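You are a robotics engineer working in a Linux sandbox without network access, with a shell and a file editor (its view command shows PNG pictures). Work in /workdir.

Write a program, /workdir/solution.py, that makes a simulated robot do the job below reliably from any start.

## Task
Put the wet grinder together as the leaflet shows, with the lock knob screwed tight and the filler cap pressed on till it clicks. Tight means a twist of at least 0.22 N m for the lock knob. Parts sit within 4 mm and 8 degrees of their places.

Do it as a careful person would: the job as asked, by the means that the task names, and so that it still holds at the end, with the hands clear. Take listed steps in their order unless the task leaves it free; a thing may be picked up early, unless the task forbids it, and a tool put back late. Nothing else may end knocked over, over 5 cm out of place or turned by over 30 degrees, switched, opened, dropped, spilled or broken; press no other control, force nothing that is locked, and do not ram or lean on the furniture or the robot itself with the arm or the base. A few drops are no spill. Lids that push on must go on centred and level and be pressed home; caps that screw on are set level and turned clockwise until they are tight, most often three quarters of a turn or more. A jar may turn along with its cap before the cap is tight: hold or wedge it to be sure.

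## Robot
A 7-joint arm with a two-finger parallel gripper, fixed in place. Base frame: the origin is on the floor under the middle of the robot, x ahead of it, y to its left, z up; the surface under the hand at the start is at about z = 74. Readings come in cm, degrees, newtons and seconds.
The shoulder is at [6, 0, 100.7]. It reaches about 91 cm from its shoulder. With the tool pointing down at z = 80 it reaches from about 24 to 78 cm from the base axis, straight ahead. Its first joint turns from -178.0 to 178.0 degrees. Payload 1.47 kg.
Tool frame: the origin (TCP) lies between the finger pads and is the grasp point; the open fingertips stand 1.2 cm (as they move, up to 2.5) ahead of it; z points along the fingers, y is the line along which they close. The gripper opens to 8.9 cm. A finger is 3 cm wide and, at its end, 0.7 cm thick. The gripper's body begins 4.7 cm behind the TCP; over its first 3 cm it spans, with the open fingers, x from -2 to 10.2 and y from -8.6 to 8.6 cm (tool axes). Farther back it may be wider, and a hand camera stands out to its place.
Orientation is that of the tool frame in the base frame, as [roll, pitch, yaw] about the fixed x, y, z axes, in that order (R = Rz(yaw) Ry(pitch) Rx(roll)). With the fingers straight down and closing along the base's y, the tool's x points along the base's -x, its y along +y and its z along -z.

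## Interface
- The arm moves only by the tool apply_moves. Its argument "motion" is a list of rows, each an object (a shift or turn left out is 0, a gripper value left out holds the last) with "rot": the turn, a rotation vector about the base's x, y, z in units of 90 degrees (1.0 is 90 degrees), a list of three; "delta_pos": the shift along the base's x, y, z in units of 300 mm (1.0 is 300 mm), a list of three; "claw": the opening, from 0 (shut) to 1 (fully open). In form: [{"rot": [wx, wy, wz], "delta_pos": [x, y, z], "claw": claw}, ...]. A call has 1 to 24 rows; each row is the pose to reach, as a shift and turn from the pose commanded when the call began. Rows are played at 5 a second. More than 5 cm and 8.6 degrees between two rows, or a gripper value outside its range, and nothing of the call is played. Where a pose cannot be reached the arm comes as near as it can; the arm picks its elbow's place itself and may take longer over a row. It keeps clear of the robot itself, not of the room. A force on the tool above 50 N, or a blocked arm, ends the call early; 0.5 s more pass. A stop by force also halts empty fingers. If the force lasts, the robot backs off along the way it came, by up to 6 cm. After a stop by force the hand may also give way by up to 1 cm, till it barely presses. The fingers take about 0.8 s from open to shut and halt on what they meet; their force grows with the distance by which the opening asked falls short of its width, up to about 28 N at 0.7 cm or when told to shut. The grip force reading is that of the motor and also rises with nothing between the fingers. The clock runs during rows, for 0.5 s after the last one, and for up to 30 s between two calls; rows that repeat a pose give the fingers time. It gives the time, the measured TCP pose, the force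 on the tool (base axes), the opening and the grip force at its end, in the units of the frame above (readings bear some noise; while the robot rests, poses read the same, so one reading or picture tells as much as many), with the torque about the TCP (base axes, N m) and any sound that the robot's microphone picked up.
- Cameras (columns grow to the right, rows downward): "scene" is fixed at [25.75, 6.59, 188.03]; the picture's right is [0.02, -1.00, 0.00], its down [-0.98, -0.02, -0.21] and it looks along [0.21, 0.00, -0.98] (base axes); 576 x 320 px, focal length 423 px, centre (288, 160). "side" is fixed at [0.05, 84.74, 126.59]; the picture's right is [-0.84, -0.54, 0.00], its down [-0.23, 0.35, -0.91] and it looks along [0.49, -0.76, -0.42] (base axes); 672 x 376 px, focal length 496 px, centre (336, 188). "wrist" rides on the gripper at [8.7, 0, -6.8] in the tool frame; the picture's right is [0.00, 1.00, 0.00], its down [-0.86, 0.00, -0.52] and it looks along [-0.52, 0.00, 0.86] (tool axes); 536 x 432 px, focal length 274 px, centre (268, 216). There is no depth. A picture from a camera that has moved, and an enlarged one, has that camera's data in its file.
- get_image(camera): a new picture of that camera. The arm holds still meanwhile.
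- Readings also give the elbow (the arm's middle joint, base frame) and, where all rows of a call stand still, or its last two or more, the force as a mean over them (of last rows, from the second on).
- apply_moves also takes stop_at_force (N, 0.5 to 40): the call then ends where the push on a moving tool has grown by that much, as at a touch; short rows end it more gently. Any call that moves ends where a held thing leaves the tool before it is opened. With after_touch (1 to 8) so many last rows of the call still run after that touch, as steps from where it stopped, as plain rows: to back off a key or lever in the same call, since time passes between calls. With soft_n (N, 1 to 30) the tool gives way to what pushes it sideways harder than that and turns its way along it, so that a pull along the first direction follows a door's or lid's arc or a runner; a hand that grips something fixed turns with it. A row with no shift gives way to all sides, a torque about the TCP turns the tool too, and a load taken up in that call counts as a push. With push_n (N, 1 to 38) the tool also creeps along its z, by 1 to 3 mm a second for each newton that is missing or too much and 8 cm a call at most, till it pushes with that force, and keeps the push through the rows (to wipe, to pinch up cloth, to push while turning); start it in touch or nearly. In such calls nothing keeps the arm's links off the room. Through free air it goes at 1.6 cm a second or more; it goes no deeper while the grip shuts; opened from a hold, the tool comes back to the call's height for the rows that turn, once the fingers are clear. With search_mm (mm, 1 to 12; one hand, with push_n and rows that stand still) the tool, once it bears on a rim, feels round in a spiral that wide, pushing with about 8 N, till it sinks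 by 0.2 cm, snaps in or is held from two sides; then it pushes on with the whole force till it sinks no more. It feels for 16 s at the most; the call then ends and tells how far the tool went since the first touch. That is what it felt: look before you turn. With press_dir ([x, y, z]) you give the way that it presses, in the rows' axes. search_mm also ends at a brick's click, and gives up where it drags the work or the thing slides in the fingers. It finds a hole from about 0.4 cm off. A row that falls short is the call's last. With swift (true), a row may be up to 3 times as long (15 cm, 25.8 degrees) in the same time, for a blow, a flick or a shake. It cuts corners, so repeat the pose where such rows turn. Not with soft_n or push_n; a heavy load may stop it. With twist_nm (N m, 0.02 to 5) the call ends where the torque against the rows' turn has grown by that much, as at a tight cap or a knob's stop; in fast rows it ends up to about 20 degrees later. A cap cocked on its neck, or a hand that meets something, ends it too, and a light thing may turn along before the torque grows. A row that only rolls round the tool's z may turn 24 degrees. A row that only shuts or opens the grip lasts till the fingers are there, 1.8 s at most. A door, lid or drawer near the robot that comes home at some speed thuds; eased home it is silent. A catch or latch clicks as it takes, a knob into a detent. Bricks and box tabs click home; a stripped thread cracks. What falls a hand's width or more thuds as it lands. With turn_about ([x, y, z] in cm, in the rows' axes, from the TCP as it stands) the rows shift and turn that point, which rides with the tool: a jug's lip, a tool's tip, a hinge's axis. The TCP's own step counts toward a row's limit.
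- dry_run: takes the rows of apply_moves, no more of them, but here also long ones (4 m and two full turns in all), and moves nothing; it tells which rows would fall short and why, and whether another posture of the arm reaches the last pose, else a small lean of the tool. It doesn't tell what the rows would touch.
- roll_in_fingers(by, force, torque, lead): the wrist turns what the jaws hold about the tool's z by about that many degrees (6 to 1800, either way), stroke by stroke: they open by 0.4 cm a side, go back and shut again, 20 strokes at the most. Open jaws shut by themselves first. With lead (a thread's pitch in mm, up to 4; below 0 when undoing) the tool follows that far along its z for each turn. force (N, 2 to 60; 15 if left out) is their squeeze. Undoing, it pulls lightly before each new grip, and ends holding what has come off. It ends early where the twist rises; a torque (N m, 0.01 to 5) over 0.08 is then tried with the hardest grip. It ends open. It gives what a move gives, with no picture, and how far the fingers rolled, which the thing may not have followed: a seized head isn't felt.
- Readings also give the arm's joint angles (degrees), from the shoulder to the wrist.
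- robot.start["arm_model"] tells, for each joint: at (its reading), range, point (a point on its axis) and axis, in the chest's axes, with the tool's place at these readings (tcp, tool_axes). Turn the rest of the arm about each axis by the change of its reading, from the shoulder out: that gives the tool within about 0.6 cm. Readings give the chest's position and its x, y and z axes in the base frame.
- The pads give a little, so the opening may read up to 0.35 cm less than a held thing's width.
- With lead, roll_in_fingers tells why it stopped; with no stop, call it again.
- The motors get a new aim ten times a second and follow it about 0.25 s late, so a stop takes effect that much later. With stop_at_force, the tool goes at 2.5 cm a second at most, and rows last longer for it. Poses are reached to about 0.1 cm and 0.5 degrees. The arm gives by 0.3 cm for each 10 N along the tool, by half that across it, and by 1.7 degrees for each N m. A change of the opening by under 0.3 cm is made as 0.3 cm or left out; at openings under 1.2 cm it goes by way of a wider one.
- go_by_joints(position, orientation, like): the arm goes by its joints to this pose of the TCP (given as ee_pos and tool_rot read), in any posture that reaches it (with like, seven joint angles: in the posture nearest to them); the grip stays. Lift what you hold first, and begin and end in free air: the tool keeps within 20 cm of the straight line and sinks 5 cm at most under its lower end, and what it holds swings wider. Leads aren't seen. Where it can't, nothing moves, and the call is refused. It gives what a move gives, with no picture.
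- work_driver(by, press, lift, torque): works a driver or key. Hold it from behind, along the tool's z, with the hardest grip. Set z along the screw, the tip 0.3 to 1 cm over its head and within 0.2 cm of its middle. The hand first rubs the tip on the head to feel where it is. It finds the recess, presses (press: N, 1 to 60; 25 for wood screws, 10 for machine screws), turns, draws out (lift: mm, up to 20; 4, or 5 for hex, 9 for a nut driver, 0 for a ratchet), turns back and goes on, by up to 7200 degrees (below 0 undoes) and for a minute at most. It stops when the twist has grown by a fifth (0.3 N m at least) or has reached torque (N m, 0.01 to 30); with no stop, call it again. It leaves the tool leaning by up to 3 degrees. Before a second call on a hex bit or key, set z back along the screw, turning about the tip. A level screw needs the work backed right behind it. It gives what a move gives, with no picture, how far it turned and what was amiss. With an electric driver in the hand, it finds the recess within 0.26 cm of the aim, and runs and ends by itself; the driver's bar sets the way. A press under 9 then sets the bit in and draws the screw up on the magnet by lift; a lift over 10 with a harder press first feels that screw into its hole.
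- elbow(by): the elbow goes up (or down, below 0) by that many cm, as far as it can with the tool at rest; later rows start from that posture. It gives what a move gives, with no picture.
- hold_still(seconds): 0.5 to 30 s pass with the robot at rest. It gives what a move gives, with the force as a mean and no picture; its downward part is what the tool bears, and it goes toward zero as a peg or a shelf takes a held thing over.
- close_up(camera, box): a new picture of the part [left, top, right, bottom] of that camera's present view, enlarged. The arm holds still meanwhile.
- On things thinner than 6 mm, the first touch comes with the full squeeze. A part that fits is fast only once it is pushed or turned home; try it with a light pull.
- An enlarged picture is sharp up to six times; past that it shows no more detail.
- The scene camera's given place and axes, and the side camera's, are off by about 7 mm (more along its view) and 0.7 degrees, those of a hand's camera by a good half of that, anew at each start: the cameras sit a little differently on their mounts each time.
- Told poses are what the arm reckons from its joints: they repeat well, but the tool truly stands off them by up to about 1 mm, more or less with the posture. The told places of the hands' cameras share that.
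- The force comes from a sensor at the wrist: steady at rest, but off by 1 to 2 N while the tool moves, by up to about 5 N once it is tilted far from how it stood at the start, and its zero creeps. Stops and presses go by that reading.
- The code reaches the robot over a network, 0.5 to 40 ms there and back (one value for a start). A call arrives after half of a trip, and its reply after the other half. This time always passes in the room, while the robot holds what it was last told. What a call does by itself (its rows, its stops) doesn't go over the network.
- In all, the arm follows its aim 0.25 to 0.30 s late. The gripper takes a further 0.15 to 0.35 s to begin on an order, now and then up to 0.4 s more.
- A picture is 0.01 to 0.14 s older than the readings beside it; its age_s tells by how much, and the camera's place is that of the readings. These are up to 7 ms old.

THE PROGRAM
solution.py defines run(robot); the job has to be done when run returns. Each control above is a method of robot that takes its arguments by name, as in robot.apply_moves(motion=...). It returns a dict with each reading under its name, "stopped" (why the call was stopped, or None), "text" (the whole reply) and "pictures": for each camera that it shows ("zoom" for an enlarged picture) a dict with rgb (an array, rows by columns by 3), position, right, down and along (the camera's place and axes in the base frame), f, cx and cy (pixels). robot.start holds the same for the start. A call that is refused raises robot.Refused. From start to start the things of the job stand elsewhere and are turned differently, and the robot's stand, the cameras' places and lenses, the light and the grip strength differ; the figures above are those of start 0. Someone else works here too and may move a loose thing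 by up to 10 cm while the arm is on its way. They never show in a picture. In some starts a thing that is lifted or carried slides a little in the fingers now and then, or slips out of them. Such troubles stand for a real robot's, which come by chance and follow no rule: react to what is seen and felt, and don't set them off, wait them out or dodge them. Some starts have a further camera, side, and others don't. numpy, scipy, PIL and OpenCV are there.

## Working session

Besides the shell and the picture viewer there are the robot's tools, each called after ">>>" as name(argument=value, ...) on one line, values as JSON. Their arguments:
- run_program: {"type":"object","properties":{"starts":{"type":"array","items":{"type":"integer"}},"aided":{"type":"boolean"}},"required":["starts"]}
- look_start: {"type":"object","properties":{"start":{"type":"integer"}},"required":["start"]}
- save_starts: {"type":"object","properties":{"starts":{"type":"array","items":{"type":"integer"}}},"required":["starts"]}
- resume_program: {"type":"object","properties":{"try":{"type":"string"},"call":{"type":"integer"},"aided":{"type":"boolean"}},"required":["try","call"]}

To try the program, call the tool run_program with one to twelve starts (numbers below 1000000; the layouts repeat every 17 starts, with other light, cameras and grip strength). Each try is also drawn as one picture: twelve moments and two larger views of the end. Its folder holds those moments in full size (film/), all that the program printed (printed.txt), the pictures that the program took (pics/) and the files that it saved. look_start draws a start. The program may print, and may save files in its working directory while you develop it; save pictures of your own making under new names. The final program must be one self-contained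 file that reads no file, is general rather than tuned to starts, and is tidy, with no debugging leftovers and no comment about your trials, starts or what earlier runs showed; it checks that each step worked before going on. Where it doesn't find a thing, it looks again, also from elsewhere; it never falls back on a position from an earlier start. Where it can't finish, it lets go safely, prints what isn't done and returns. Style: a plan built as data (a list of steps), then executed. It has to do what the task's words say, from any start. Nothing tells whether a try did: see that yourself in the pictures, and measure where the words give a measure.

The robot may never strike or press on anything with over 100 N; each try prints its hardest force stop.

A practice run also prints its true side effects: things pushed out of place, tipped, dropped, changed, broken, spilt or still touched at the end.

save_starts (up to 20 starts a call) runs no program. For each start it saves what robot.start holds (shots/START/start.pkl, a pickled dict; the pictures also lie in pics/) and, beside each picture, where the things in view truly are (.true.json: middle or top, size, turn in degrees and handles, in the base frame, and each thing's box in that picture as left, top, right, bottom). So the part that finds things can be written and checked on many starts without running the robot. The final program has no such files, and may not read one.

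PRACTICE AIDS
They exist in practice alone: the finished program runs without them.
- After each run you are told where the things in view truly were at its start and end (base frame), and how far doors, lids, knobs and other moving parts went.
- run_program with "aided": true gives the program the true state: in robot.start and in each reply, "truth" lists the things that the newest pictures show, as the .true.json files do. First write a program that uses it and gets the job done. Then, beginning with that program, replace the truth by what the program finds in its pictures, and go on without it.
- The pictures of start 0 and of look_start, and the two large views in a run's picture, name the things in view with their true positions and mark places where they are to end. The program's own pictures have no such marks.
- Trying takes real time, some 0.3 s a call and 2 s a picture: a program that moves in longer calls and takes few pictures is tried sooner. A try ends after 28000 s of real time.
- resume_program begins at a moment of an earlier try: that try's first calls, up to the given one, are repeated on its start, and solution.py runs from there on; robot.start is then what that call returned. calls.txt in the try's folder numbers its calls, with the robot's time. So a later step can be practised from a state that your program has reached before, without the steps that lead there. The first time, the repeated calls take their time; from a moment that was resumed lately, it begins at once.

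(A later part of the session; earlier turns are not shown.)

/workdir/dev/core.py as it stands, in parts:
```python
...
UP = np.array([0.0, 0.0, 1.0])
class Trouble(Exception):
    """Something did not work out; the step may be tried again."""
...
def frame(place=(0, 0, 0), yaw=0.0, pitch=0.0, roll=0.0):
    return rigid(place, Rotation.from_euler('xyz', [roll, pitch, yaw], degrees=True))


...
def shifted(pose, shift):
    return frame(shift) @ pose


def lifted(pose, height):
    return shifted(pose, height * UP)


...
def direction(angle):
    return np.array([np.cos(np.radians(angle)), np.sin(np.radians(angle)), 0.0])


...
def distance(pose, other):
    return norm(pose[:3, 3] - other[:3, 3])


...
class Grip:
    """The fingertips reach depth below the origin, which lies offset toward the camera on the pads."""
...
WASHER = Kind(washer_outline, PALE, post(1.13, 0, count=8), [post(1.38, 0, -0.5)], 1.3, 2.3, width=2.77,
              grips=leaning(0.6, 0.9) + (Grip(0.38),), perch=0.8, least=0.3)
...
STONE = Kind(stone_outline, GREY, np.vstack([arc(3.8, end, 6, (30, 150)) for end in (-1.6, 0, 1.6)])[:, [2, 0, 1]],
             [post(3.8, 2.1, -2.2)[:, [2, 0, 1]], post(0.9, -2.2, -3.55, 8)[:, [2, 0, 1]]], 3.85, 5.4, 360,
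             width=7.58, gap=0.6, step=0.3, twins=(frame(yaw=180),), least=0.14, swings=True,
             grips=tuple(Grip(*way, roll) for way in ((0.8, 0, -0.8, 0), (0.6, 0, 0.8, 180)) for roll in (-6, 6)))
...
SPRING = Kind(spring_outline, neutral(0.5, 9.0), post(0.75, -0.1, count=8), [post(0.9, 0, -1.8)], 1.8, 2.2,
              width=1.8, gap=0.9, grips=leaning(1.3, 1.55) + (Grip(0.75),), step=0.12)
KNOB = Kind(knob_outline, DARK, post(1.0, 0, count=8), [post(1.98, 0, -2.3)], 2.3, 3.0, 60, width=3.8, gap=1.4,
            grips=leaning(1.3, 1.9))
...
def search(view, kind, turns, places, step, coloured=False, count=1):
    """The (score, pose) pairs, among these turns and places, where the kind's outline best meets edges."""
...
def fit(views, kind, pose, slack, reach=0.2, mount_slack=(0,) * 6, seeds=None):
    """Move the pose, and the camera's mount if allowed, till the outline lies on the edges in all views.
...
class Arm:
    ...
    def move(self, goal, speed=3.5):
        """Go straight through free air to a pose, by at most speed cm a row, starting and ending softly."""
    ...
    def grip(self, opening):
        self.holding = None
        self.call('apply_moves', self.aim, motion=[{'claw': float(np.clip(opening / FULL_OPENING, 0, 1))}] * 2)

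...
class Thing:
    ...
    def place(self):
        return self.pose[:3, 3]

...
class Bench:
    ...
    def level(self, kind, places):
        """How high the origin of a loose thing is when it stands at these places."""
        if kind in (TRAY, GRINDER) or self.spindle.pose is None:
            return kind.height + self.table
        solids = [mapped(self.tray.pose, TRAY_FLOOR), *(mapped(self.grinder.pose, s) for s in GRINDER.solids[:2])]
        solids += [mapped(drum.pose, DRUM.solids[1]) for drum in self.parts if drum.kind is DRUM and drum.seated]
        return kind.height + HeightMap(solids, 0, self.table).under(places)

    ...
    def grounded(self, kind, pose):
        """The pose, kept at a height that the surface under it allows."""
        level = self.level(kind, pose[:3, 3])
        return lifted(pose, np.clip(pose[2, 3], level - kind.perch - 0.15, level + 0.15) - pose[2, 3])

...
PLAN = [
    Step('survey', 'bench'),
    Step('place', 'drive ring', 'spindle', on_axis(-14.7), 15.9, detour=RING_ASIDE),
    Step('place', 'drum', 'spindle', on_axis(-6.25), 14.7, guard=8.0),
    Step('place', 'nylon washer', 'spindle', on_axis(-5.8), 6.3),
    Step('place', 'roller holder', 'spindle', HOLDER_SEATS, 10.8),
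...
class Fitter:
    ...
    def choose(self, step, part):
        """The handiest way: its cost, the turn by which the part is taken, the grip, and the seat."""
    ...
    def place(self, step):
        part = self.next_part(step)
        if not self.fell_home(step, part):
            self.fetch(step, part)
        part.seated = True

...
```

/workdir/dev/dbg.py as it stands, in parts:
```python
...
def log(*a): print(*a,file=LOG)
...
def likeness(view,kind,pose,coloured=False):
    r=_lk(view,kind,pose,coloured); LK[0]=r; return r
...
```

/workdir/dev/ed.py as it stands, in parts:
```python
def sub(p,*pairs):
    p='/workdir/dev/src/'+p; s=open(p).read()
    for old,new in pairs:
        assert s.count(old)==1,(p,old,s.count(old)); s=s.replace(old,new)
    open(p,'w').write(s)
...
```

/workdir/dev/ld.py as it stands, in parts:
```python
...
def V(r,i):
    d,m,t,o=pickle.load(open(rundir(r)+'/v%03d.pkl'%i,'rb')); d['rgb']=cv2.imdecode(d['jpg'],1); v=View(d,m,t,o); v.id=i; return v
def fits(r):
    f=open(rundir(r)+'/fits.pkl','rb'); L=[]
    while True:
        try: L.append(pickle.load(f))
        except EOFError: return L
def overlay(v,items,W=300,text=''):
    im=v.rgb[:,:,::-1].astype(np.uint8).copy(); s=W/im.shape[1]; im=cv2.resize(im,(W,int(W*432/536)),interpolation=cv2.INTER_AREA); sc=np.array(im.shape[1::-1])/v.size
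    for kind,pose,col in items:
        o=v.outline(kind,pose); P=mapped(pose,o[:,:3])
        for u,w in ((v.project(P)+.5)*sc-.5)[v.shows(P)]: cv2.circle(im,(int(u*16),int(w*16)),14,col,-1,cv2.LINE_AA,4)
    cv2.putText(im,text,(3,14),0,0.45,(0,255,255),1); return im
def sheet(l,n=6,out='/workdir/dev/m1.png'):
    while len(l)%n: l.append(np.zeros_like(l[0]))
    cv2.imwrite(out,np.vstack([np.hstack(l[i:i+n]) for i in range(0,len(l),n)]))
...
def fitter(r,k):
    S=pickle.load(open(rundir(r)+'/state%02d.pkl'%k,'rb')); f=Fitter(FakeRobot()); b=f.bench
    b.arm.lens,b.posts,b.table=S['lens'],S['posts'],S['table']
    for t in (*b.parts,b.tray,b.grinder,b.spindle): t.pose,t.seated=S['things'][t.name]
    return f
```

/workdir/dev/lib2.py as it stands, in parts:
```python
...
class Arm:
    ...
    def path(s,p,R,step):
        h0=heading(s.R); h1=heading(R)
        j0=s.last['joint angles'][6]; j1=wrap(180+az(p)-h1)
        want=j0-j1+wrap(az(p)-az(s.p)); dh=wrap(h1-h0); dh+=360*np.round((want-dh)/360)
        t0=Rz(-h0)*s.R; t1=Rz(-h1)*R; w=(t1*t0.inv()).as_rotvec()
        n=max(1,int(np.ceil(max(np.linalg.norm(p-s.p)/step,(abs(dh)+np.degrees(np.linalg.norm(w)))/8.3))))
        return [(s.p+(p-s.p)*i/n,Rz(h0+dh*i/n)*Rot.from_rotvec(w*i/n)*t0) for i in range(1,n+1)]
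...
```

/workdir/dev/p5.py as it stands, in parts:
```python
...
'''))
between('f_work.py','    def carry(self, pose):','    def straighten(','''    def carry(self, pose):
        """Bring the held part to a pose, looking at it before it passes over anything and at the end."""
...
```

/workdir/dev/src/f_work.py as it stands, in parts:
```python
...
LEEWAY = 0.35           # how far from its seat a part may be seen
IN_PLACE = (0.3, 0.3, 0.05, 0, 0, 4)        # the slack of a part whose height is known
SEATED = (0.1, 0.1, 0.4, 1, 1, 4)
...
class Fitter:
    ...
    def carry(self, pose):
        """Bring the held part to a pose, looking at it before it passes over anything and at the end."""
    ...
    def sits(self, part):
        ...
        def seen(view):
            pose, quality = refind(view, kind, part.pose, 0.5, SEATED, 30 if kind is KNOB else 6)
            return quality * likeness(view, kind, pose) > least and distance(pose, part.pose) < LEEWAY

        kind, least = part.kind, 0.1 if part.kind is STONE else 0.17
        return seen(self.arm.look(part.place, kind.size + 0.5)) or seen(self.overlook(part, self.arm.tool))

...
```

View /workdir/dev/m1.png

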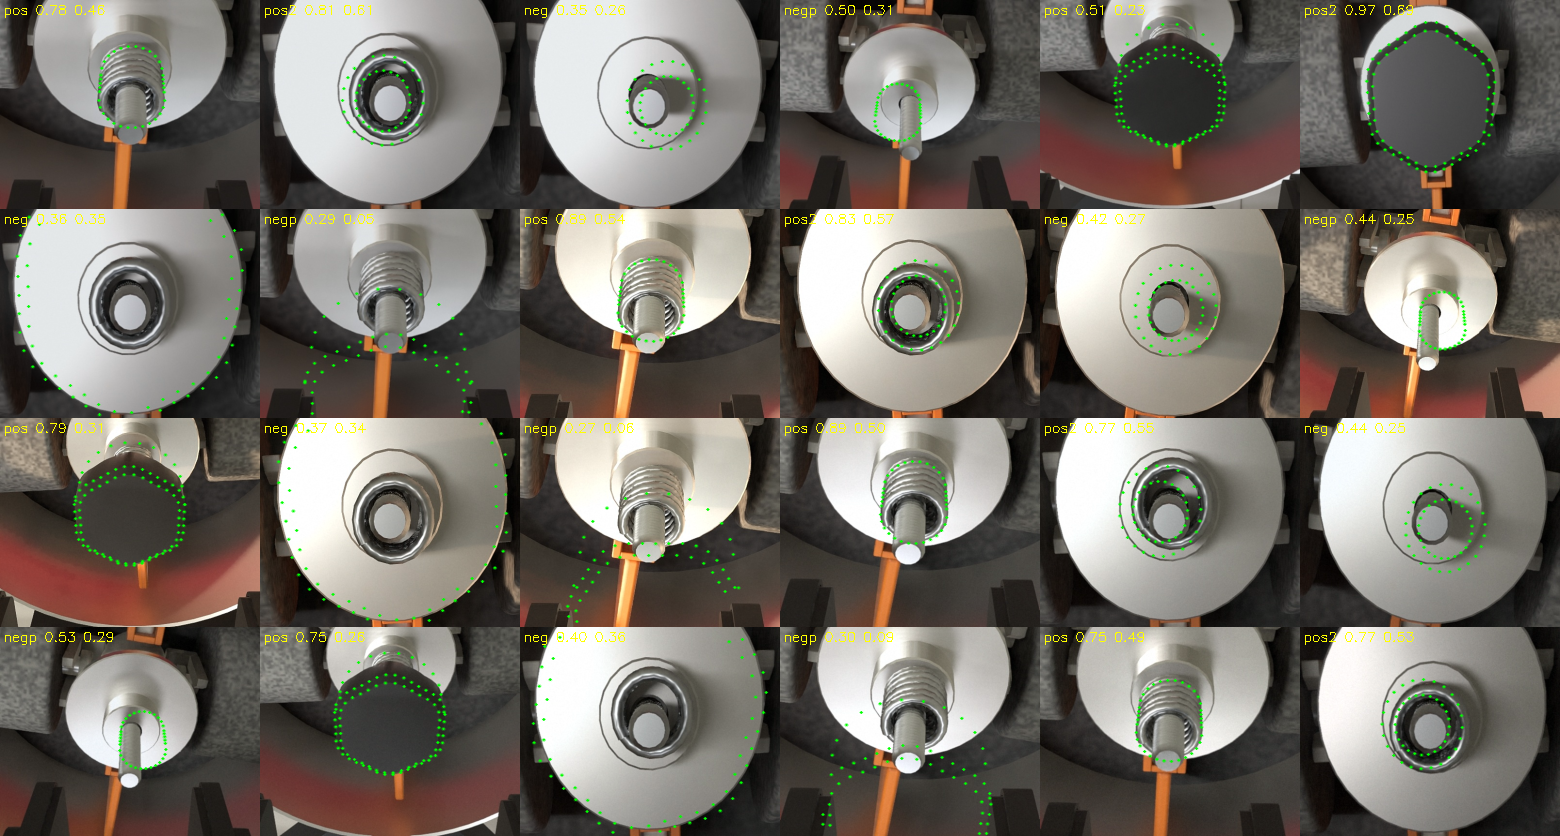

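```bash
cd /workdir/dev; python - <<'E'
from ed import *
sub('f_work.py',
("""            return quality * likeness(view, kind, pose) > least and distance(pose, part.pose) < LEEWAY

        kind, least = part.kind, 0.1 if part.kind is STONE else 0.17
""","""            if kind is WASHER and (part.pose - pose)[2, 3] > HUB_DEPTH:
                return False
            return quality * likeness(view, kind, pose) > least and distance(pose, part.pose) < LEEWAY

        kind, least = part.kind, {STONE: 0.1, SPRING: 0.25, KNOB: 0.25}.get(part.kind, 0.17)
"""),
("""IN_PLACE = (""","""HUB_DEPTH = 0.15        # what looks like the washer but lies deeper than this is the drum's bare hub
IN_PLACE = ("""))
E
cat > x_drop.py <<'E'
_ins=Fitter.insert; _dropped=[]; _rng=np.random.default_rng()
def insert(self,step,seat,lean=0.0):
    b=self.bench; part=b.load
    if part.kind in _DROP and part.kind not in _dropped and step.guide:
        _dropped.append(part.kind)
        self.carry(lifted(seat,step.entry+2.5))
        a=_rng.uniform(0,360); r=_rng.uniform(1.5,5)
        self.arm.move(shifted(self.arm.aim,r*direction(a))); log('INJECT',a,r)
        self.arm.grip(part.kind.width+1.0)
        raise Trouble('injected slip')
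    return _ins(self,step,seat,lean)
Fitter.insert=insert
E
echo "_DROP=(WASHER,); _STOP=3" > x_w.py; python build.py dbg.py x_w.py x_drop.py; grep -n "slipped" ../runs/05[0-9]_*/log.txt ../runs/06*/log.txt | grep -v "transfer" | sed 's/.*runs.//; s/log.txt:[0-9]*//; s/lk.*//' | awk '{print $3}' | sort | uniq -c
```

```text
     25 it
```

>>> run_program(starts=[141,132,138,139,136,130])

```text
start 141: the program ran to its end; ended at 300 s after 157 calls; force stops 0; side effects: none; picture: runs/069_start141/film.png
truly, at the start (base frame, cm): wet grinder middle [36.3, 34.4, 85.6], turned -45.0 degrees; drive ring middle [62.5, 28.1, 75.0], turned -45.0 degrees; grinder drum middle [15.6, 47.4, 79.4], turned -45.0 degrees; nylon washer middle [70.6, 20.0, 75.4], turned -45.0 degrees; roller holder middle [57.1, 20.7, 77.3], turned -45.0 degrees; roller stone middle [45.7, 11.0, 78.2], turned -45.0 degrees; batter wiper middle [50.9, 15.7, 77.7], turned -135.0 degrees; roller stone middle [52.2, 4.4, 78.2], turned -45.0 degrees; batter wiper middle [56.5, 10.0, 77.7], turned -135.0 degrees; pressure plate middle [64.0, 14.6, 75.2], turned -45.0 degrees; steel spring middle [66.5, 23.3, 75.3], turned -45.0 degrees; drum lid middle [31.1, 67.8, 77.9], turned -56.0 degrees; lock knob middle [68.2, 33.1, 75.5], turned -45.0 degrees; filler cap middle [74.6, 26.1, 75.1], turned -45.0 degrees; teal tray middle [59.9, 17.9, 76.7], turned -45.0 degrees
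truly, at the end (base frame, cm): wet grinder middle [36.3, 34.4, 85.6], turned -45.0 degrees; grinder drum middle [32.8, 31.0, 88.1], turned -70.0 degrees; nylon washer middle [35.4, 28.9, 84.7], turned 15.0 degrees; roller holder middle [32.8, 30.9, 89.0], turned -41.0 degrees; roller stone middle [45.7, 11.0, 78.2], turned -45.0 degrees; batter wiper middle [50.9, 15.7, 77.7], turned -135.0 degrees; roller stone middle [52.2, 4.4, 78.2], turned -45.0 degrees; batter wiper middle [56.5, 10.0, 77.7], turned -135.0 degrees; pressure plate middle [64.0, 14.6, 75.2], turned -45.0 degrees; steel spring middle [66.5, 23.3, 75.3], turned -45.0 degrees; drum lid middle [31.1, 67.8, 77.9], turned -56.0 degrees; lock knob middle [68.2, 33.1, 75.5], turned -45.0 degrees; filler cap middle [74.6, 26.1, 75.1], turned -45.0 degrees
place nylon washer: injected slip
Giving up: stop.  Not done: align roller holder, place first stone, place second stone, place first wiper, place second wiper, place pressure plate, place spring, place lock knob, tighten lock knob, place lid, place filler cap, press filler cap

start 132: the program ran to its end; ended at 447 s after 235 calls; force stops 0; side effects: none; picture: runs/069_start132/film.png
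truly, at the start (base frame, cm): wet grinder middle [60.4, 2.2, 85.6], turned -87.0 degrees; drive ring middle [68.5, -19.1, 75.0], turned -92.0 degrees; grinder drum middle [49.9, 28.8, 79.4], turned -83.0 degrees; nylon washer middle [68.1, -30.6, 75.4], turned -92.0 degrees; roller holder middle [59.5, -20.2, 77.3], turned -92.0 degrees; roller stone middle [44.5, -18.5, 78.2], turned -92.0 degrees; batter wiper middle [51.5, -19.1, 77.7], turned 178.0 degrees; roller stone middle [44.1, -27.8, 78.2], turned -92.0 degrees; batter wiper middle [51.2, -27.1, 77.7], turned 178.0 degrees; pressure plate middle [59.6, -29.5, 75.2], turned -92.0 degrees; steel spring middle [67.8, -25.4, 75.3], turned -92.0 degrees; drum lid middle [74.6, 28.2, 77.9], turned -92.0 degrees; lock knob middle [76.0, -19.9, 75.5], turned -92.0 degrees; filler cap middle [75.3, -29.4, 75.1], turned -92.0 degrees
truly, at the end (base frame, cm): wet grinder middle [60.4, 2.2, 85.6], turned -87.0 degrees; drive ring middle [55.5, 2.0, 82.1], turned -48.0 degrees; grinder drum middle [55.5, 2.0, 88.1], turned -115.0 degrees; roller holder middle [55.5, 2.0, 89.4], turned -85.0 degrees; roller stone middle [44.5, -18.5, 78.2], turned -92.0 degrees; batter wiper middle [51.5, -19.1, 77.7], turned 178.0 degrees; roller stone middle [44.1, -27.8, 78.2], turned -92.0 degrees; batter wiper middle [51.2, -27.1, 77.7], turned 178.0 degrees; pressure plate middle [59.6, -29.5, 75.2], turned -92.0 degrees; steel spring middle [67.8, -25.4, 75.3], turned -92.0 degrees; drum lid middle [74.6, 28.2, 77.9], turned -92.0 degrees; lock knob middle [76.0, -19.9, 75.5], turned -92.0 degrees; filler cap middle [75.3, -29.4, 75.1], turned -92.0 degrees
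place nylon washer: injected slip
place nylon washer: it is not where it was
place nylon washer: it is not where it was
Giving up: stop.  Not done: align roller holder, place first stone, place second stone, place first wiper, place second wiper, place pressure plate, place spring, place lock knob, tighten lock knob, place lid, place filler cap, press filler cap

start 138: the program ran to its end; ended at 340 s after 176 calls; force stops 0; side effects: none; picture: runs/069_start138/film.png
truly, at the start (base frame, cm): wet grinder middle [36.6, -33.9, 85.6], turned -137.0 degrees; drive ring middle [31.8, -58.0, 75.0], turned -135.0 degrees; grinder drum middle [50.9, -12.0, 79.4], turned -135.0 degrees; nylon washer middle [23.7, -66.1, 75.4], turned -135.0 degrees; roller holder middle [24.4, -52.7, 77.3], turned -135.0 degrees; roller stone middle [14.6, -41.3, 78.2], turned -135.0 degrees; batter wiper middle [19.3, -46.5, 77.7], turned 135.0 degrees; roller stone middle [8.0, -47.9, 78.2], turned -135.0 degrees; batter wiper middle [13.6, -52.1, 77.7], turned 135.0 degrees; pressure plate middle [18.2, -59.5, 75.2], turned -135.0 degrees; steel spring middle [27.0, -62.1, 75.3], turned -135.0 degrees; drum lid middle [71.0, -28.5, 77.9], turned -138.0 degrees; lock knob middle [36.8, -63.6, 75.5], turned -135.0 degrees; filler cap middle [29.8, -70.2, 75.1], turned -135.0 degrees; teal tray middle [21.6, -55.5, 76.7], turned -135.0 degrees
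truly, at the end (base frame, cm): wet grinder middle [36.6, -33.9, 85.6], turned -137.0 degrees; grinder drum middle [33.3, -30.4, 88.1], turned -154.0 degrees; nylon washer middle [36.7, -30.7, 84.7], turned -110.0 degrees; roller holder middle [24.4, -52.7, 77.3], turned -135.0 degrees; roller stone middle [14.6, -41.3, 78.2], turned -135.0 degrees; batter wiper middle [19.3, -46.5, 77.7], turned 135.0 degrees; roller stone middle [8.0, -47.9, 78.2], turned -135.0 degrees; batter wiper middle [13.6, -52.1, 77.7], turned 135.0 degrees; pressure plate middle [18.2, -59.5, 75.2], turned -135.0 degrees; steel spring middle [27.0, -62.1, 75.3], turned -135.0 degrees; drum lid middle [71.0, -28.5, 77.9], turned -138.0 degrees; lock knob middle [36.8, -63.6, 75.5], turned -135.0 degrees; filler cap middle [29.8, -70.2, 75.1], turned -135.0 degrees
place nylon washer: injected slip
place nylon washer: there is no room to grip it
place nylon washer: there is no room to grip it
place nylon washer: there is no room to grip it
place nylon washer: there is no room to grip it
Giving up: could not place the nylon washer.  Not done: place nylon washer, place roller holder, align roller holder, place first stone, place second stone, place first wiper, place second wiper, place pressure plate, place spring, place lock knob, tighten lock knob, place lid, place filler cap, press filler cap

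start 139: the program ran to its end; ended at 371 s after 189 calls; force stops 0; side effects: none; picture: runs/069_start139/film.png
truly, at the start (base frame, cm): wet grinder middle [25.7, 48.7, 85.6], turned -46.0 degrees; drive ring middle [47.4, 42.4, 75.0], turned -45.0 degrees; grinder drum middle [2.5, 61.4, 79.4], turned -41.0 degrees; nylon washer middle [55.5, 34.3, 75.4], turned -45.0 degrees; roller holder middle [42.1, 35.0, 77.3], turned -45.0 degrees; roller stone middle [30.7, 25.2, 78.2], turned -45.0 degrees; batter wiper middle [35.9, 29.9, 77.7], turned -135.0 degrees; roller stone middle [37.2, 18.6, 78.2], turned -45.0 degrees; batter wiper middle [41.5, 24.2, 77.7], turned -135.0 degrees; pressure plate middle [48.9, 28.8, 75.2], turned -45.0 degrees; steel spring middle [51.5, 37.6, 75.3], turned -45.0 degrees; drum lid middle [18.7, 80.3, 77.9], turned -42.0 degrees; lock knob middle [53.0, 47.4, 75.5], turned -45.0 degrees; filler cap middle [59.5, 40.4, 75.1], turned -45.0 degrees; teal tray middle [44.9, 32.2, 76.7], turned -45.0 degrees
truly, at the end (base frame, cm): wet grinder middle [25.7, 48.7, 85.6], turned -46.0 degrees; drive ring middle [22.1, 45.2, 82.1], turned 71.0 degrees; grinder drum middle [22.2, 45.2, 88.1], turned -75.0 degrees; nylon washer middle [18.2, 41.0, 84.7], turned -141.0 degrees; roller holder middle [22.1, 45.3, 89.0], turned -40.0 degrees; roller stone middle [30.7, 25.2, 78.2], turned -45.0 degrees; batter wiper middle [35.9, 29.9, 77.7], turned -135.0 degrees; roller stone middle [37.2, 18.6, 78.2], turned -45.0 degrees; batter wiper middle [41.5, 24.2, 77.7], turned -135.0 degrees; pressure plate middle [48.9, 28.8, 75.2], turned -45.0 degrees; steel spring middle [51.5, 37.6, 75.3], turned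 -45.0 degrees; drum lid middle [18.7, 80.3, 77.9], turned -42.0 degrees; lock knob middle [53.0, 47.4, 75.5], turned -45.0 degrees; filler cap middle [59.5, 40.4, 75.1], turned -45.0 degrees
place drum: it slipped out of the fingers
place nylon washer: injected slip
Giving up: stop.  Not done: align roller holder, place first stone, place second stone, place first wiper, place second wiper, place pressure plate, place spring, place lock knob, tighten lock knob, place lid, place filler cap, press filler cap

start 136: the program ran to its end; ended at 424 s after 202 calls; force stops 0; side effects: none; picture: runs/069_start136/film.png
truly, at the start (base frame, cm): wet grinder middle [49.3, 10.5, 85.6], turned -87.0 degrees; drive ring middle [60.3, -9.6, 75.0], turned -91.0 degrees; grinder drum middle [39.8, 37.6, 79.4], turned -88.0 degrees; nylon washer middle [60.2, -21.1, 75.4], turned -91.0 degrees; roller holder middle [51.3, -10.9, 77.3], turned -91.0 degrees; roller stone middle [36.3, -9.6, 78.2], turned -91.0 degrees; batter wiper middle [43.3, -10.1, 77.7], turned 179.0 degrees; roller stone middle [36.2, -18.9, 78.2], turned -91.0 degrees; batter wiper middle [43.2, -18.1, 77.7], turned 179.0 degrees; pressure plate middle [51.7, -20.1, 75.2], turned -91.0 degrees; steel spring middle [59.7, -15.9, 75.3], turned -91.0 degrees; drum lid middle [63.5, 37.2, 77.9], turned -94.0 degrees; lock knob middle [67.8, -10.2, 75.5], turned -91.0 degrees; filler cap middle [67.4, -19.7, 75.1], turned -91.0 degrees
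truly, at the end (base frame, cm): wet grinder middle [49.3, 10.5, 85.6], turned -87.0 degrees; grinder drum middle [44.4, 10.2, 88.1], turned -129.0 degrees; nylon washer middle [44.4, 10.3, 91.3], turned 26.0 degrees; roller holder middle [44.3, 10.3, 89.4], turned -84.0 degrees; roller stone middle [36.3, -9.6, 78.2], turned -91.0 degrees; batter wiper middle [43.3, -10.1, 77.7], turned 179.0 degrees; roller stone middle [36.2, -18.9, 78.2], turned -91.0 degrees; batter wiper middle [43.2, -18.1, 77.7], turned 179.0 degrees; pressure plate middle [51.7, -20.1, 75.2], turned -91.0 degrees; steel spring middle [59.7, -15.9, 75.3], turned -91.0 degrees; drum lid middle [63.5, 37.2, 77.9], turned -94.0 degrees; lock knob middle [67.8, -10.2, 75.5], turned -91.0 degrees; filler cap middle [67.4, -19.7, 75.1], turned -91.0 degrees
place nylon washer: injected slip
place nylon washer: it is not where it was
place nylon washer: it is not where it was
Giving up: stop.  Not done: align roller holder, place first stone, place second stone, place first wiper, place second wiper, place pressure plate, place spring, place lock knob, tighten lock knob, place lid, place filler cap, press filler cap

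start 130: the program ran to its end; ended at 306 s after 159 calls; force stops 0; side effects: none; picture: runs/069_start130/film.png
truly, at the start (base frame, cm): wet grinder middle [48.4, -29.8, 85.6], turned -134.0 degrees; drive ring middle [37.8, -51.6, 75.0], turned -136.0 degrees; grinder drum middle [58.0, -5.0, 79.4], turned -135.0 degrees; nylon washer middle [29.5, -59.6, 75.4], turned -136.0 degrees; roller holder middle [30.5, -46.2, 77.3], turned -136.0 degrees; roller stone middle [20.9, -34.6, 78.2], turned -136.0 degrees; batter wiper middle [25.5, -39.9, 77.7], turned 134.0 degrees; roller stone middle [14.2, -41.1, 78.2], turned -136.0 degrees; batter wiper middle [19.7, -45.5, 77.7], turned 134.0 degrees; pressure plate middle [24.2, -52.9, 75.2], turned -136.0 degrees; steel spring middle [32.9, -55.7, 75.3], turned -136.0 degrees; drum lid middle [78.9, -21.3, 77.9], turned -125.0 degrees; lock knob middle [42.6, -57.4, 75.5], turned -136.0 degrees; filler cap middle [35.6, -63.8, 75.1], turned -136.0 degrees; teal tray middle [27.6, -49.0, 76.7], turned -136.0 degrees
truly, at the end (base frame, cm): wet grinder middle [48.4, -29.8, 85.6], turned -134.0 degrees; drive ring middle [44.9, -26.3, 82.1], turned -12.0 degrees; grinder drum middle [45.0, -26.3, 88.1], turned -176.0 degrees; nylon washer middle [45.9, -30.1, 84.7], turned -104.0 degrees; roller holder middle [44.9, -26.3, 89.0], turned -131.0 degrees; roller stone middle [20.9, -34.6, 78.2], turned -136.0 degrees; batter wiper middle [25.5, -39.9, 77.7], turned 134.0 degrees; roller stone middle [14.2, -41.1, 78.2], turned -136.0 degrees; batter wiper middle [19.7, -45.5, 77.7], turned 134.0 degrees; pressure plate middle [24.2, -52.9, 75.2], turned -136.0 degrees; steel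 spring middle [32.9, -55.7, 75.3], turned -136.0 degrees; drum lid middle [78.9, -21.3, 77.9], turned -125.0 degrees; lock knob middle [42.6, -57.4, 75.5], turned -136.0 degrees; filler cap middle [35.6, -63.8, 75.1], turned -136.0 degrees
place nylon washer: injected slip
Giving up: stop.  Not done: align roller holder, place first stone, place second stone, place first wiper, place second wiper, place pressure plate, place spring, place lock knob, tighten lock knob, place lid, place filler cap, press filler cap
```

```bash
cd /workdir/dev; for s in 141 139 130 132 136; do echo == $s; sed -n '/INJECT/,/^STEP 3/p' ../runs/069_start$s/log.txt | grep -v "fit [^W]" | sed -e 's/ F \[.*//' | cut -c1-130 | head -n 26; done; python - <<'E'
from ld import *
for s in (141,139,130): print(s, fitter('69:%d'%s,2).bench.spindle.place)
E
```

```text
== 141
INJECT 325.1753639782821 1.8608661194392973
   236.0 apply 2  [34.24, 29.87, 102.36] [-179.9, -0.5, 51.3]
! transfer injected slip lk 0.49
> recover calls 84 views 37
> release nylon washer calls 84 views 37
   236.9 apply 2  [34.24, 29.87, 102.36] [-179.9, -0.5, 51.3]
   238.9 apply 7 {'stop_at_force': 8} [34.23, 29.83, 105.43] [-179.9, -0.5, 51.3]
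> sits nylon washer calls 86 views 37
   fit WASHER [38] [32.84 31.17 91.33] y45.6 t0.2 d [-0.05 -0.02 -0.12] q0.72
  SEEN True lk 0.56
STEP 3 place roller holder robot calls 124
== 139
INJECT 258.8130363625823 2.396809530139082
   299.6 apply 2  [21.59, 42.95, 102.17] [-179.9, 0.2, 68.3]
! transfer injected slip lk 0.55
> recover calls 98 views 52
> release nylon washer calls 98 views 52
   300.6 apply 2  [21.59, 42.95, 102.17] [-179.9, 0.2, 68.3]
   302.3 apply 6 {'stop_at_force': 8} [21.65, 42.87, 105.17] [-179.9, 0.2, 68.3]
> sits nylon washer calls 100 views 52
   fit WASHER [53] [22.2  45.26 91.39] y44.4 t0.1 d [-0.03 -0.04 -0.13] q0.73
  SEEN True lk 0.59
STEP 3 place roller holder robot calls 153
== 130
INJECT 281.24572738021857 1.5021897234389119
   235.6 apply 2  [45.27, -27.78, 102.03] [179.9, 0.0, -32.1]
! transfer injected slip lk 0.34
> recover calls 85 views 35
> release nylon washer calls 85 views 35
   236.6 apply 2  [45.27, -27.78, 102.04] [179.9, 0.0, -32.1]
   238.6 apply 7 {'stop_at_force': 8} [45.26, -27.8, 105.08] [179.9, 0.0, -32.1]
> sits nylon washer calls 87 views 35
   fit WASHER [36] [ 45.1  -26.46  91.44] y-43.9 t0.1 d [-0.04  0.   -0.02] q0.67
  SEEN True lk 0.53
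STEP 3 place roller holder robot calls 123
== 132
INJECT 27.094601494857123 4.4892642199211545
   279.7 apply 2  [59.41, 4.16, 102.32] [179.9, -0.2, 2.5]
! transfer injected slip lk 0.29
> recover calls 109 views 41
> release nylon washer calls 109 views 41
   281.2 apply 2  [59.41, 4.16, 102.32] [179.9, -0.2, 2.5]
   283.0 apply 6 {'stop_at_force': 8} [59.37, 4.13, 105.33] [179.9, -0.2, 2.5]
> locate nylon washer calls 111 views 41
   287.6 apply 16 {'stop_at_force': 12} [56.3, 8.99, 99.5] [-179.9, -17.9, -55.6]
   fit WASHER [42] [59.45  4.11 85.33] y-177.6 t0.0 d [-0.01  0.01 -0.52] q1.00
   fit WIPER [42] [ 51.87 -16.53  81.  ] y-92.5 t0.0 d [0. 0. 0.] q0.00
   fit WASHER [43] [59.46  4.11 85.19] y-177.5 t0.0 d [-0.01  0.02 -0.66] q1.00
> transfer nylon washer nylon washer calls 112 views 43
> choose nylon washer nylon washer calls 112 views 43
  chose 1.46 -144.0 Grip(depth=0.38, pitch=0.0, offset=0.0, heading=0.0, roll=0.0) -180.0
> pick nylon washer calls 112 views 43
   295.6 apply 2  [56.3, 8.98, 99.51] [-179.9, -17.8, -55.6]
   300.4 apply 21 {'stop_at_force': 12} [59.42, 4.15, 96.64] [179.9, -0.2, -141.5]
   303.6 apply 4 {'stop_at_force': 12} [59.44, 4.18, 90.68] [179.9, -0.2, -141.5]
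   fit WASHER [44] [59.27  4.06 85.18] y38.5 t0.0 d [-0.    0.01 -0.  ] q0.35
   fit WASHER [43, 44] [59.46  4.11 84.94] y38.5 t0.0 d [ 0.   -0.   -0.25] q0.27
! pick it is not where it was lk 0.85
! transfer it is not where it was lk 0.85
> recover calls 115 views 44
   305.3 apply 2  [59.43, 4.18, 90.68] [179.9, -0.2, -141.5]
   307.2 apply 7 {'stop_at_force': 8} [59.43, 4.17, 93.66] [179.9, -0.2, -141.5]
== 136
INJECT 93.04312588194773 4.01192873779403
   226.1 apply 2  [44.08, 14.22, 102.12] [179.8, -0.4, 15.0]
! transfer injected slip lk 0.34
> recover calls 80 views 34
> release nylon washer calls 80 views 34
   227.6 apply 2  [44.08, 14.22, 102.12] [179.8, -0.4, 15.0]
   229.6 apply 7 {'stop_at_force': 8} [44.07, 14.28, 105.15] [179.8, -0.5, 15.0]
> locate nylon washer calls 82 views 34
   233.4 apply 6 {'stop_at_force': 12} [38.47, 11.96, 100.79] [180.0, -18.2, 20.3]
   234.9 apply 4 {'stop_at_force': 12} [38.48, 11.91, 99.3] [180.0, -18.2, 20.3]
   fit WASHER [35] [44.12 14.23 85.44] y-165.0 t0.0 d [ 0.01 -0.04 -0.43] q0.85
   fit WIPER [35] [ 43.24 -15.47  81.01] y-90.8 t0.0 d [-0.02 -0.03 -0.02] q0.74
   fit WIPER [35] [43.36 -7.47 81.05] y-90.7 t0.0 d [-0.08 -0.03  0.02] q0.20
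   fit WASHER [36] [44.08 14.26 85.2 ] y-165.1 t0.0 d [-0.03  0.04 -0.68] q1.00
> transfer nylon washer nylon washer calls 84 views 36
> choose nylon washer nylon washer calls 84 views 36
  chose 5.96 -90.0 Grip(depth=0.38, pitch=0.0, offset=0.0, heading=0.0, roll=0.0) -168.0
> pick nylon washer calls 84 views 36
   250.8 apply 2  [38.48, 11.91, 99.32] [180.0, -18.2, 20.3]
   252.9 apply 4 {'stop_at_force': 12} [38.48, 11.92, 102.61] [180.0, -18.2, 20.3]
   258.1 apply 23 {'stop_at_force': 12} [44.16, 14.29, 102.54] [179.9, -0.2, -75.4]
   263.7 apply 7 {'stop_at_force': 12} [44.08, 14.33, 90.61] [179.9, -0.2, -75.3]
   fit WASHER [37] [44.14 14.58 85.2 ] y104.9 t0.0 d [ 0.01  0.02 -0.  ] q0.35
   fit WASHER [36, 37] [44.08 14.26 85.24] y107.4 t0.0 d [-0.    0.    0.04] q0.30
! pick it is not where it was lk 0.86
! transfer it is not where it was lk 0.86
141 [32.74 30.91 97.25]
139 [22.12 45.21 97.32]
130 [ 44.91 -26.3   97.26]
```

```bash
cd /workdir/dev; cat > t33.py <<'E'
from ld import *
import re
def axial(v,P):
    places=P[:3,3]+np.arange(-0.9,0.41,0.05)[:,None]*UP
    return (search(v,WASHER,[np.eye(4)],places,0.08) or [(0,P)])[0]
rows={}
for d in sorted(glob.glob('/workdir/runs/05[2357]_*')):
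    r='%d:%s'%(int(d.split('/')[-1][:3]),d.split('start')[-1])
    if not os.path.exists(d+'/state15.pkl'): continue
    txt=open(d+'/log.txt').read(); secs=re.split(r'\nSTEP \d+ ',txt)[1:]
    def last_sits(k,j=1):
        m=re.findall(r'> sits .*?views (\d+)',secs[k]); return int(m[-1])+j if m else None
    def sight(k):
        m=re.findall(r'> sight .*?views (\d+)',secs[k]); return int(m[0])+1 if m else None
    P=fitter(r,3).things['nylon washer'].pose
    for tag,i in (('pos',last_sits(2)),('pos2',sight(3)),('neg',sight(2)),('negp',last_sits(1))):
        v=V(r,i); s,p=axial(v,P); p2,q2,_=fit([v],WASHER,P,(0.03,0.03,0.4,0.3,0.3,4),0.35)
        rows.setdefault(tag,[]).append((s,(p-P)[2,3],(p2-P)[2,3],q2))
for k,a in rows.items():
    a=np.array(a); print(k,[np.percentile(a[:,c],[0,5,50,95,100]) for c in range(4)])
for r,i in (('69:141',38),('69:139',53),('69:130',36)):
    P=fitter(r,2).bench.spindle.pose@frame(-5.8*UP); v=V(r,i); s,p=axial(v,P); p2,q2,_=fit([v],WASHER,P,(0.03,0.03,0.4,0.3,0.3,4),0.35); print(r,s,(p-P)[2,3],(p2-P)[2,3],q2)
ims=[]
for r,ids in (('69:132',range(42,54)),('69:136',range(35,47))):
    F=fits(r)
    for i in ids:
        it=[(WASHER,x[3][0],(0,255,0)) for x in F if x[0]=='WASHER' and x[1]==[i]][-1:]
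        ims.append(overlay(V(r,i),it,260,'%s %d'%(r,i)))
sheet(ims,6)
E
python t33.py;  sed -n '/INJECT/,/^STEP 3/p' ../runs/069_start138/log.txt | grep -v "fit [^W]" | sed -e 's/ F \[.*//' | cut -c1-130 | head -n 20
```

```text
pos [array([0.24, 0.46, 0.58, 0.63, 0.65]), array([-0.1 , -0.1 ,  0.05,  0.15,  0.25]), array([-0.09, -0.05,  0.06,  0.14,  0.19]), array([0.4 , 0.79, 0.92, 0.95, 0.98])]
pos2 [array([0.  , 0.54, 0.79, 0.85, 0.87]), array([-0.3 , -0.14,  0.15,  0.39,  0.4 ]), array([0.  , 0.05, 0.11, 0.18, 0.65]), array([0.  , 0.63, 0.95, 1.  , 1.  ])]
neg [array([0.58, 0.63, 0.7 , 0.77, 0.82]), array([-0.9 , -0.9 , -0.75, -0.47, -0.15]), array([-0.91, -0.9 , -0.72, -0.56, -0.29]), array([0.55, 0.57, 0.68, 0.81, 0.9 ])]
negp [array([0.41, 0.47, 0.58, 0.67, 0.84]), array([-0.9, -0.9, -0.7, -0.3,  0.1]), array([-0.88, -0.73, -0.57, -0.32, -0.28]), array([0.45, 0.52, 0.67, 0.79, 0.87])]
69:141 0.28461541463470774 -0.5499999999999972 -0.41844482394988347 0.3333333333333333
69:139 0.5193768103791899 -0.5 -0.42656552730649366 0.6833333333333333
69:130 0.5863091909881893 -0.6500000000000057 -0.5862685203508704 0.75
INJECT 353.1140700039826 3.468448703884387
   272.7 apply 2  [36.75, -30.72, 102.46] [179.9, -0.2, -46.8]
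! transfer injected slip lk 0.33
> recover calls 109 views 42
> release nylon washer calls 109 views 42
   273.6 apply 2  [36.75, -30.72, 102.46] [179.9, -0.2, -46.8]
   275.6 apply 7 {'stop_at_force': 8} [36.72, -30.76, 105.43] [179.9, -0.2, -46.8]
> locate nylon washer calls 111 views 42
   279.6 apply 10 {'stop_at_force': 12} [35.07, -24.87, 100.95] [179.9, -18.2, -75.2]
   281.0 apply 4 {'stop_at_force': 12} [35.06, -24.92, 99.4] [179.9, -18.1, -75.2]
   fit WASHER [43] [ 36.75 -30.69  85.34] y133.1 t0.0 d [ 0.03  0.   -0.5 ] q0.95
   fit WIPER [43] [ 20.92 -44.89  80.98] y-134.9 t0.0 d [-0.09 -0.01 -0.01] q0.40
   fit WIPER [43] [ 17.83 -48.28  80.97] y-130.3 t0.0 d [ 0.07  0.03 -0.02] q0.58
   fit WIPER [43] [ 17.73 -48.36  81.01] y-47.8 t0.0 d [ 0.03 -0.05  0.01] q0.61
   fit WIPER [43] [ 17.29 -48.77  81.01] y47.9 t0.0 d [-0.03 -0.02  0.02] q0.39
   fit WIPER [43] [ 16.97 -48.06  81.  ] y141.5 t0.0 d [-0.11  0.07  0.01] q0.46
   fit WASHER [44] [ 36.72 -30.7   85.18] y133.2 t0.0 d [-0.   -0.   -0.66] q1.00
> transfer nylon washer nylon washer calls 113 views 44
> choose nylon washer nylon washer calls 113 views 44
  chose inf 0.0 Grip(depth=0.6, pitch=0.0, offset=0.0, heading=0.0, roll=0.0) -180.0
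```

View /workdir/dev/m1.png

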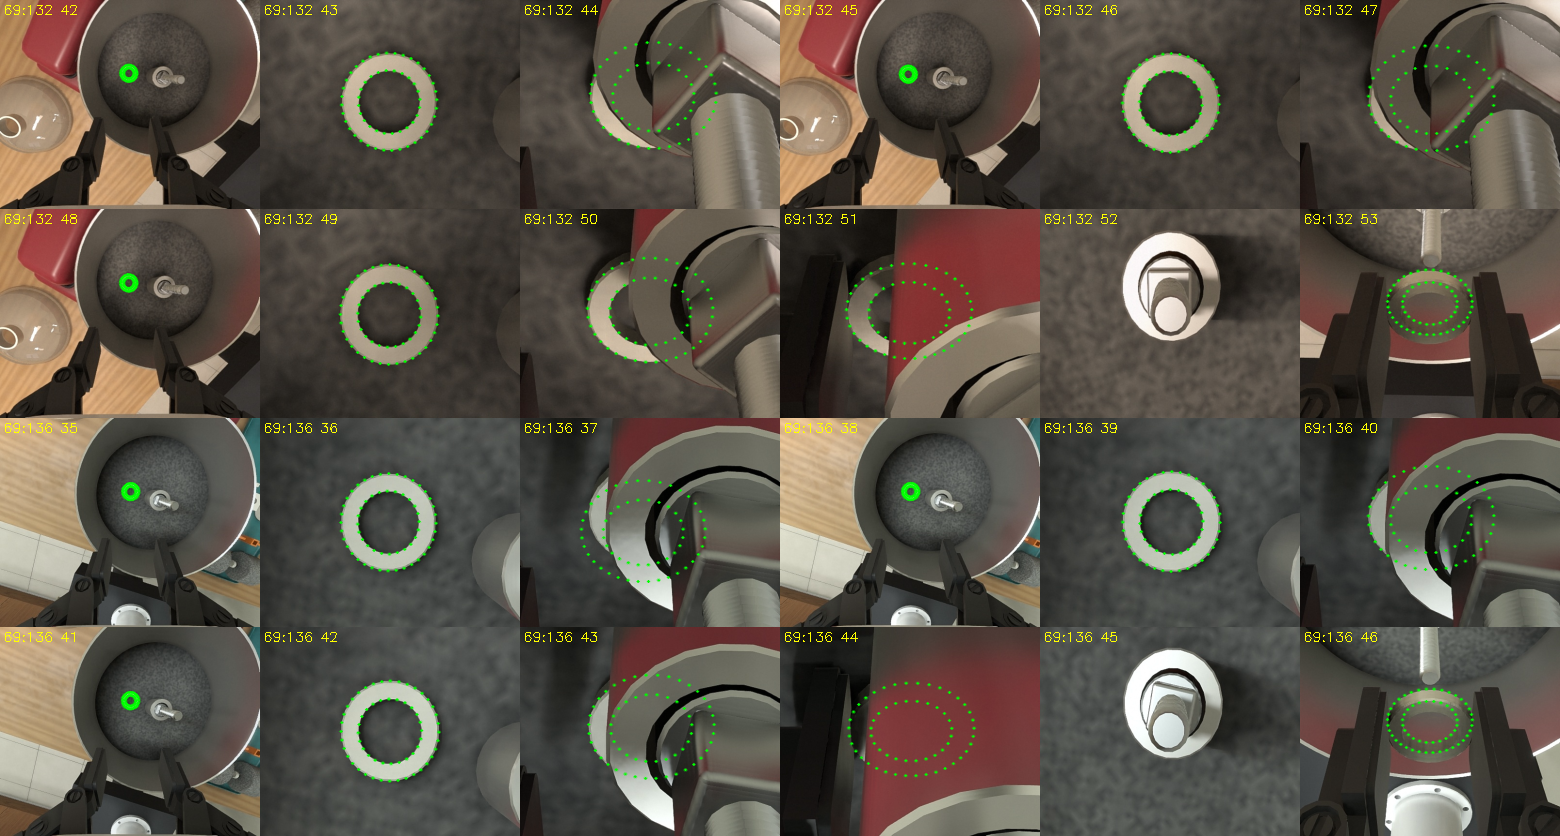

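```bash
cd /workdir/dev; cat > t34.py <<'E'
from ld import *
import dataclasses
rng=np.random.default_rng(0)
for r in ('69:138','69:141','69:132','69:139'):
    f=fitter(r,2); b=f.bench; part=f.things['nylon washer']; step=PLAN[3]
    for rad in (2.75,3.0,3.4,3.9,4.5,5.5,6.5,7.2):
        out=[]
        for g in (Grip(0.38),Grip(0.33,-8,-1.0),Grip(0.33,8,1.0),Grip(0.3,-14,-1.1),Grip(0.3,14,1.1),Grip(0.28,20,1.2),Grip(0.28,-20,-1.2)):
            cs=[]
            for a in (0,120,240):
                part.pose=frame((*(b.spindle.place+rad*direction(a))[:2],b.spindle.place[2]-12.3+0.0))
                part.pose=b.grounded(WASHER,part.pose) if 0 else part.pose
                part.pose[2,3]=b.level(WASHER,part.place)-0.8
                cs.append(f.choose(dataclasses.replace(step,grips=(g,)),part)[0])
            out.append('/'.join('%.0f'%c if c<99 else '-' for c in cs))
        print(r,rad,'  '.join('%-7s'%o for o in out),flush=True)
    if r=='69:141': break
E
python t34.py
```

```text
69:138 2.75 -/-/-    -/-/-    -/-/-    8/7/8    -/-/-    -/-/-    -/-/-  
69:138 3.0 -/-/-    -/-/-    -/-/-    6/7/8    -/-/-    -/-/-    -/-/-  
69:138 3.4 -/-/-    -/-/-    -/-/-    1/2/6    -/-/-    5/-/6    8/5/6  
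69:138 3.9 6/5/6    6/5/6    -/-/-    1/0/1    -/-/-    -/-/-    6/5/6  
69:138 4.5 1/0/1    1/0/1    -/-/-    1/0/1    -/-/-    -/-/-    -/-/-  
69:138 5.5 -/-/-    1/0/1    -/-/8    -/-/-    -/-/-    -/-/-    -/-/-  
69:138 6.5 -/-/-    -/-/-    -/-/-    -/-/-    -/-/-    -/-/-    -/-/-  
69:138 7.2 -/-/-    -/-/-    -/-/-    -/-/-    -/-/-    -/-/-    -/-/-  
69:141 2.75 -/-/-    -/-/-    -/-/-    8/8/7    -/-/-    -/-/-    -/-/-  
69:141 3.0 -/-/-    -/-/-    -/-/-    8/8/7    -/-/-    -/-/-    -/-/-  
69:141 3.4 -/-/-    -/-/-    -/-/-    1/6/0    -/-/-    -/-/-    6/6/5  
69:141 3.9 6/6/5    6/6/5    -/-/-    1/1/0    -/-/-    -/-/-    6/6/5  
69:141 4.5 1/1/0    1/1/0    -/-/5    1/1/0    -/-/-    -/-/-    -/-/-  
69:141 5.5 -/-/-    1/1/0    -/-/-    -/-/-    -/-/-    -/-/-    -/-/-  
69:141 6.5 -/-/-    -/-/-    -/-/-    -/-/-    -/-/-    -/-/-    -/-/-  
69:141 7.2 -/-/-    -/-/-    -/-/-    -/-/-    -/-/-    -/-/-    -/-/-  
```

```bash
cd /workdir/dev; for d in ../runs/05[2357]_*; do grep -A1 "^> choose nylon" $d/log.txt | grep chose | sed 's/.*Grip/Grip/; s/heading.*//'; done | sort | uniq -c; cat > t35.py <<'E'
from ld import *
import dataclasses
for r in ('69:138',):
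    f=fitter(r,2); b=f.bench; part=f.things['nylon washer']; step=PLAN[3]
    for rad in (2.75,3.0,3.4,3.9,4.5,5.0,5.5,6.0,6.5):
        out=[]
        for g in (Grip(0.32,-11,-1.0),Grip(0.33,-5,-1.0),Grip(0.3,-15,-1.1)):
            cs=[]
            for a in (0,120,240):
                part.pose=frame((*(b.spindle.place+rad*direction(a))[:2],0))
                part.pose[2,3]=b.level(WASHER,part.place)-0.8
                cs.append(f.choose(dataclasses.replace(step,grips=(g,)),part)[0])
            out.append('/'.join('%.0f'%c if c<99 else '-' for c in cs))
        print(r,rad,'  '.join('%-7s'%o for o in out),flush=True)
E
python t35.py
```

```text
     47 Grip(depth=0.38, pitch=0.0, offset=0.0, 
      1 Grip(depth=0.6, pitch=0.0, offset=0.0, 
69:138 2.75 -/-/-    -/-/-    8/7/8  
69:138 3.0 -/-/-    -/-/-    6/7/8  
69:138 3.4 6/5/6    -/-/-    6/5/6  
69:138 3.9 1/0/1    -/-/-    1/0/1  
69:138 4.5 1/0/1    1/5/6    8/0/1  
69:138 5.0 1/0/1    1/0/1    -/-/6  
69:138 5.5 8/7/8    1/0/1    -/-/-  
69:138 6.0 -/-/-    6/5/6    -/-/-  
69:138 6.5 -/-/-    8/-/8    -/-/-  
```

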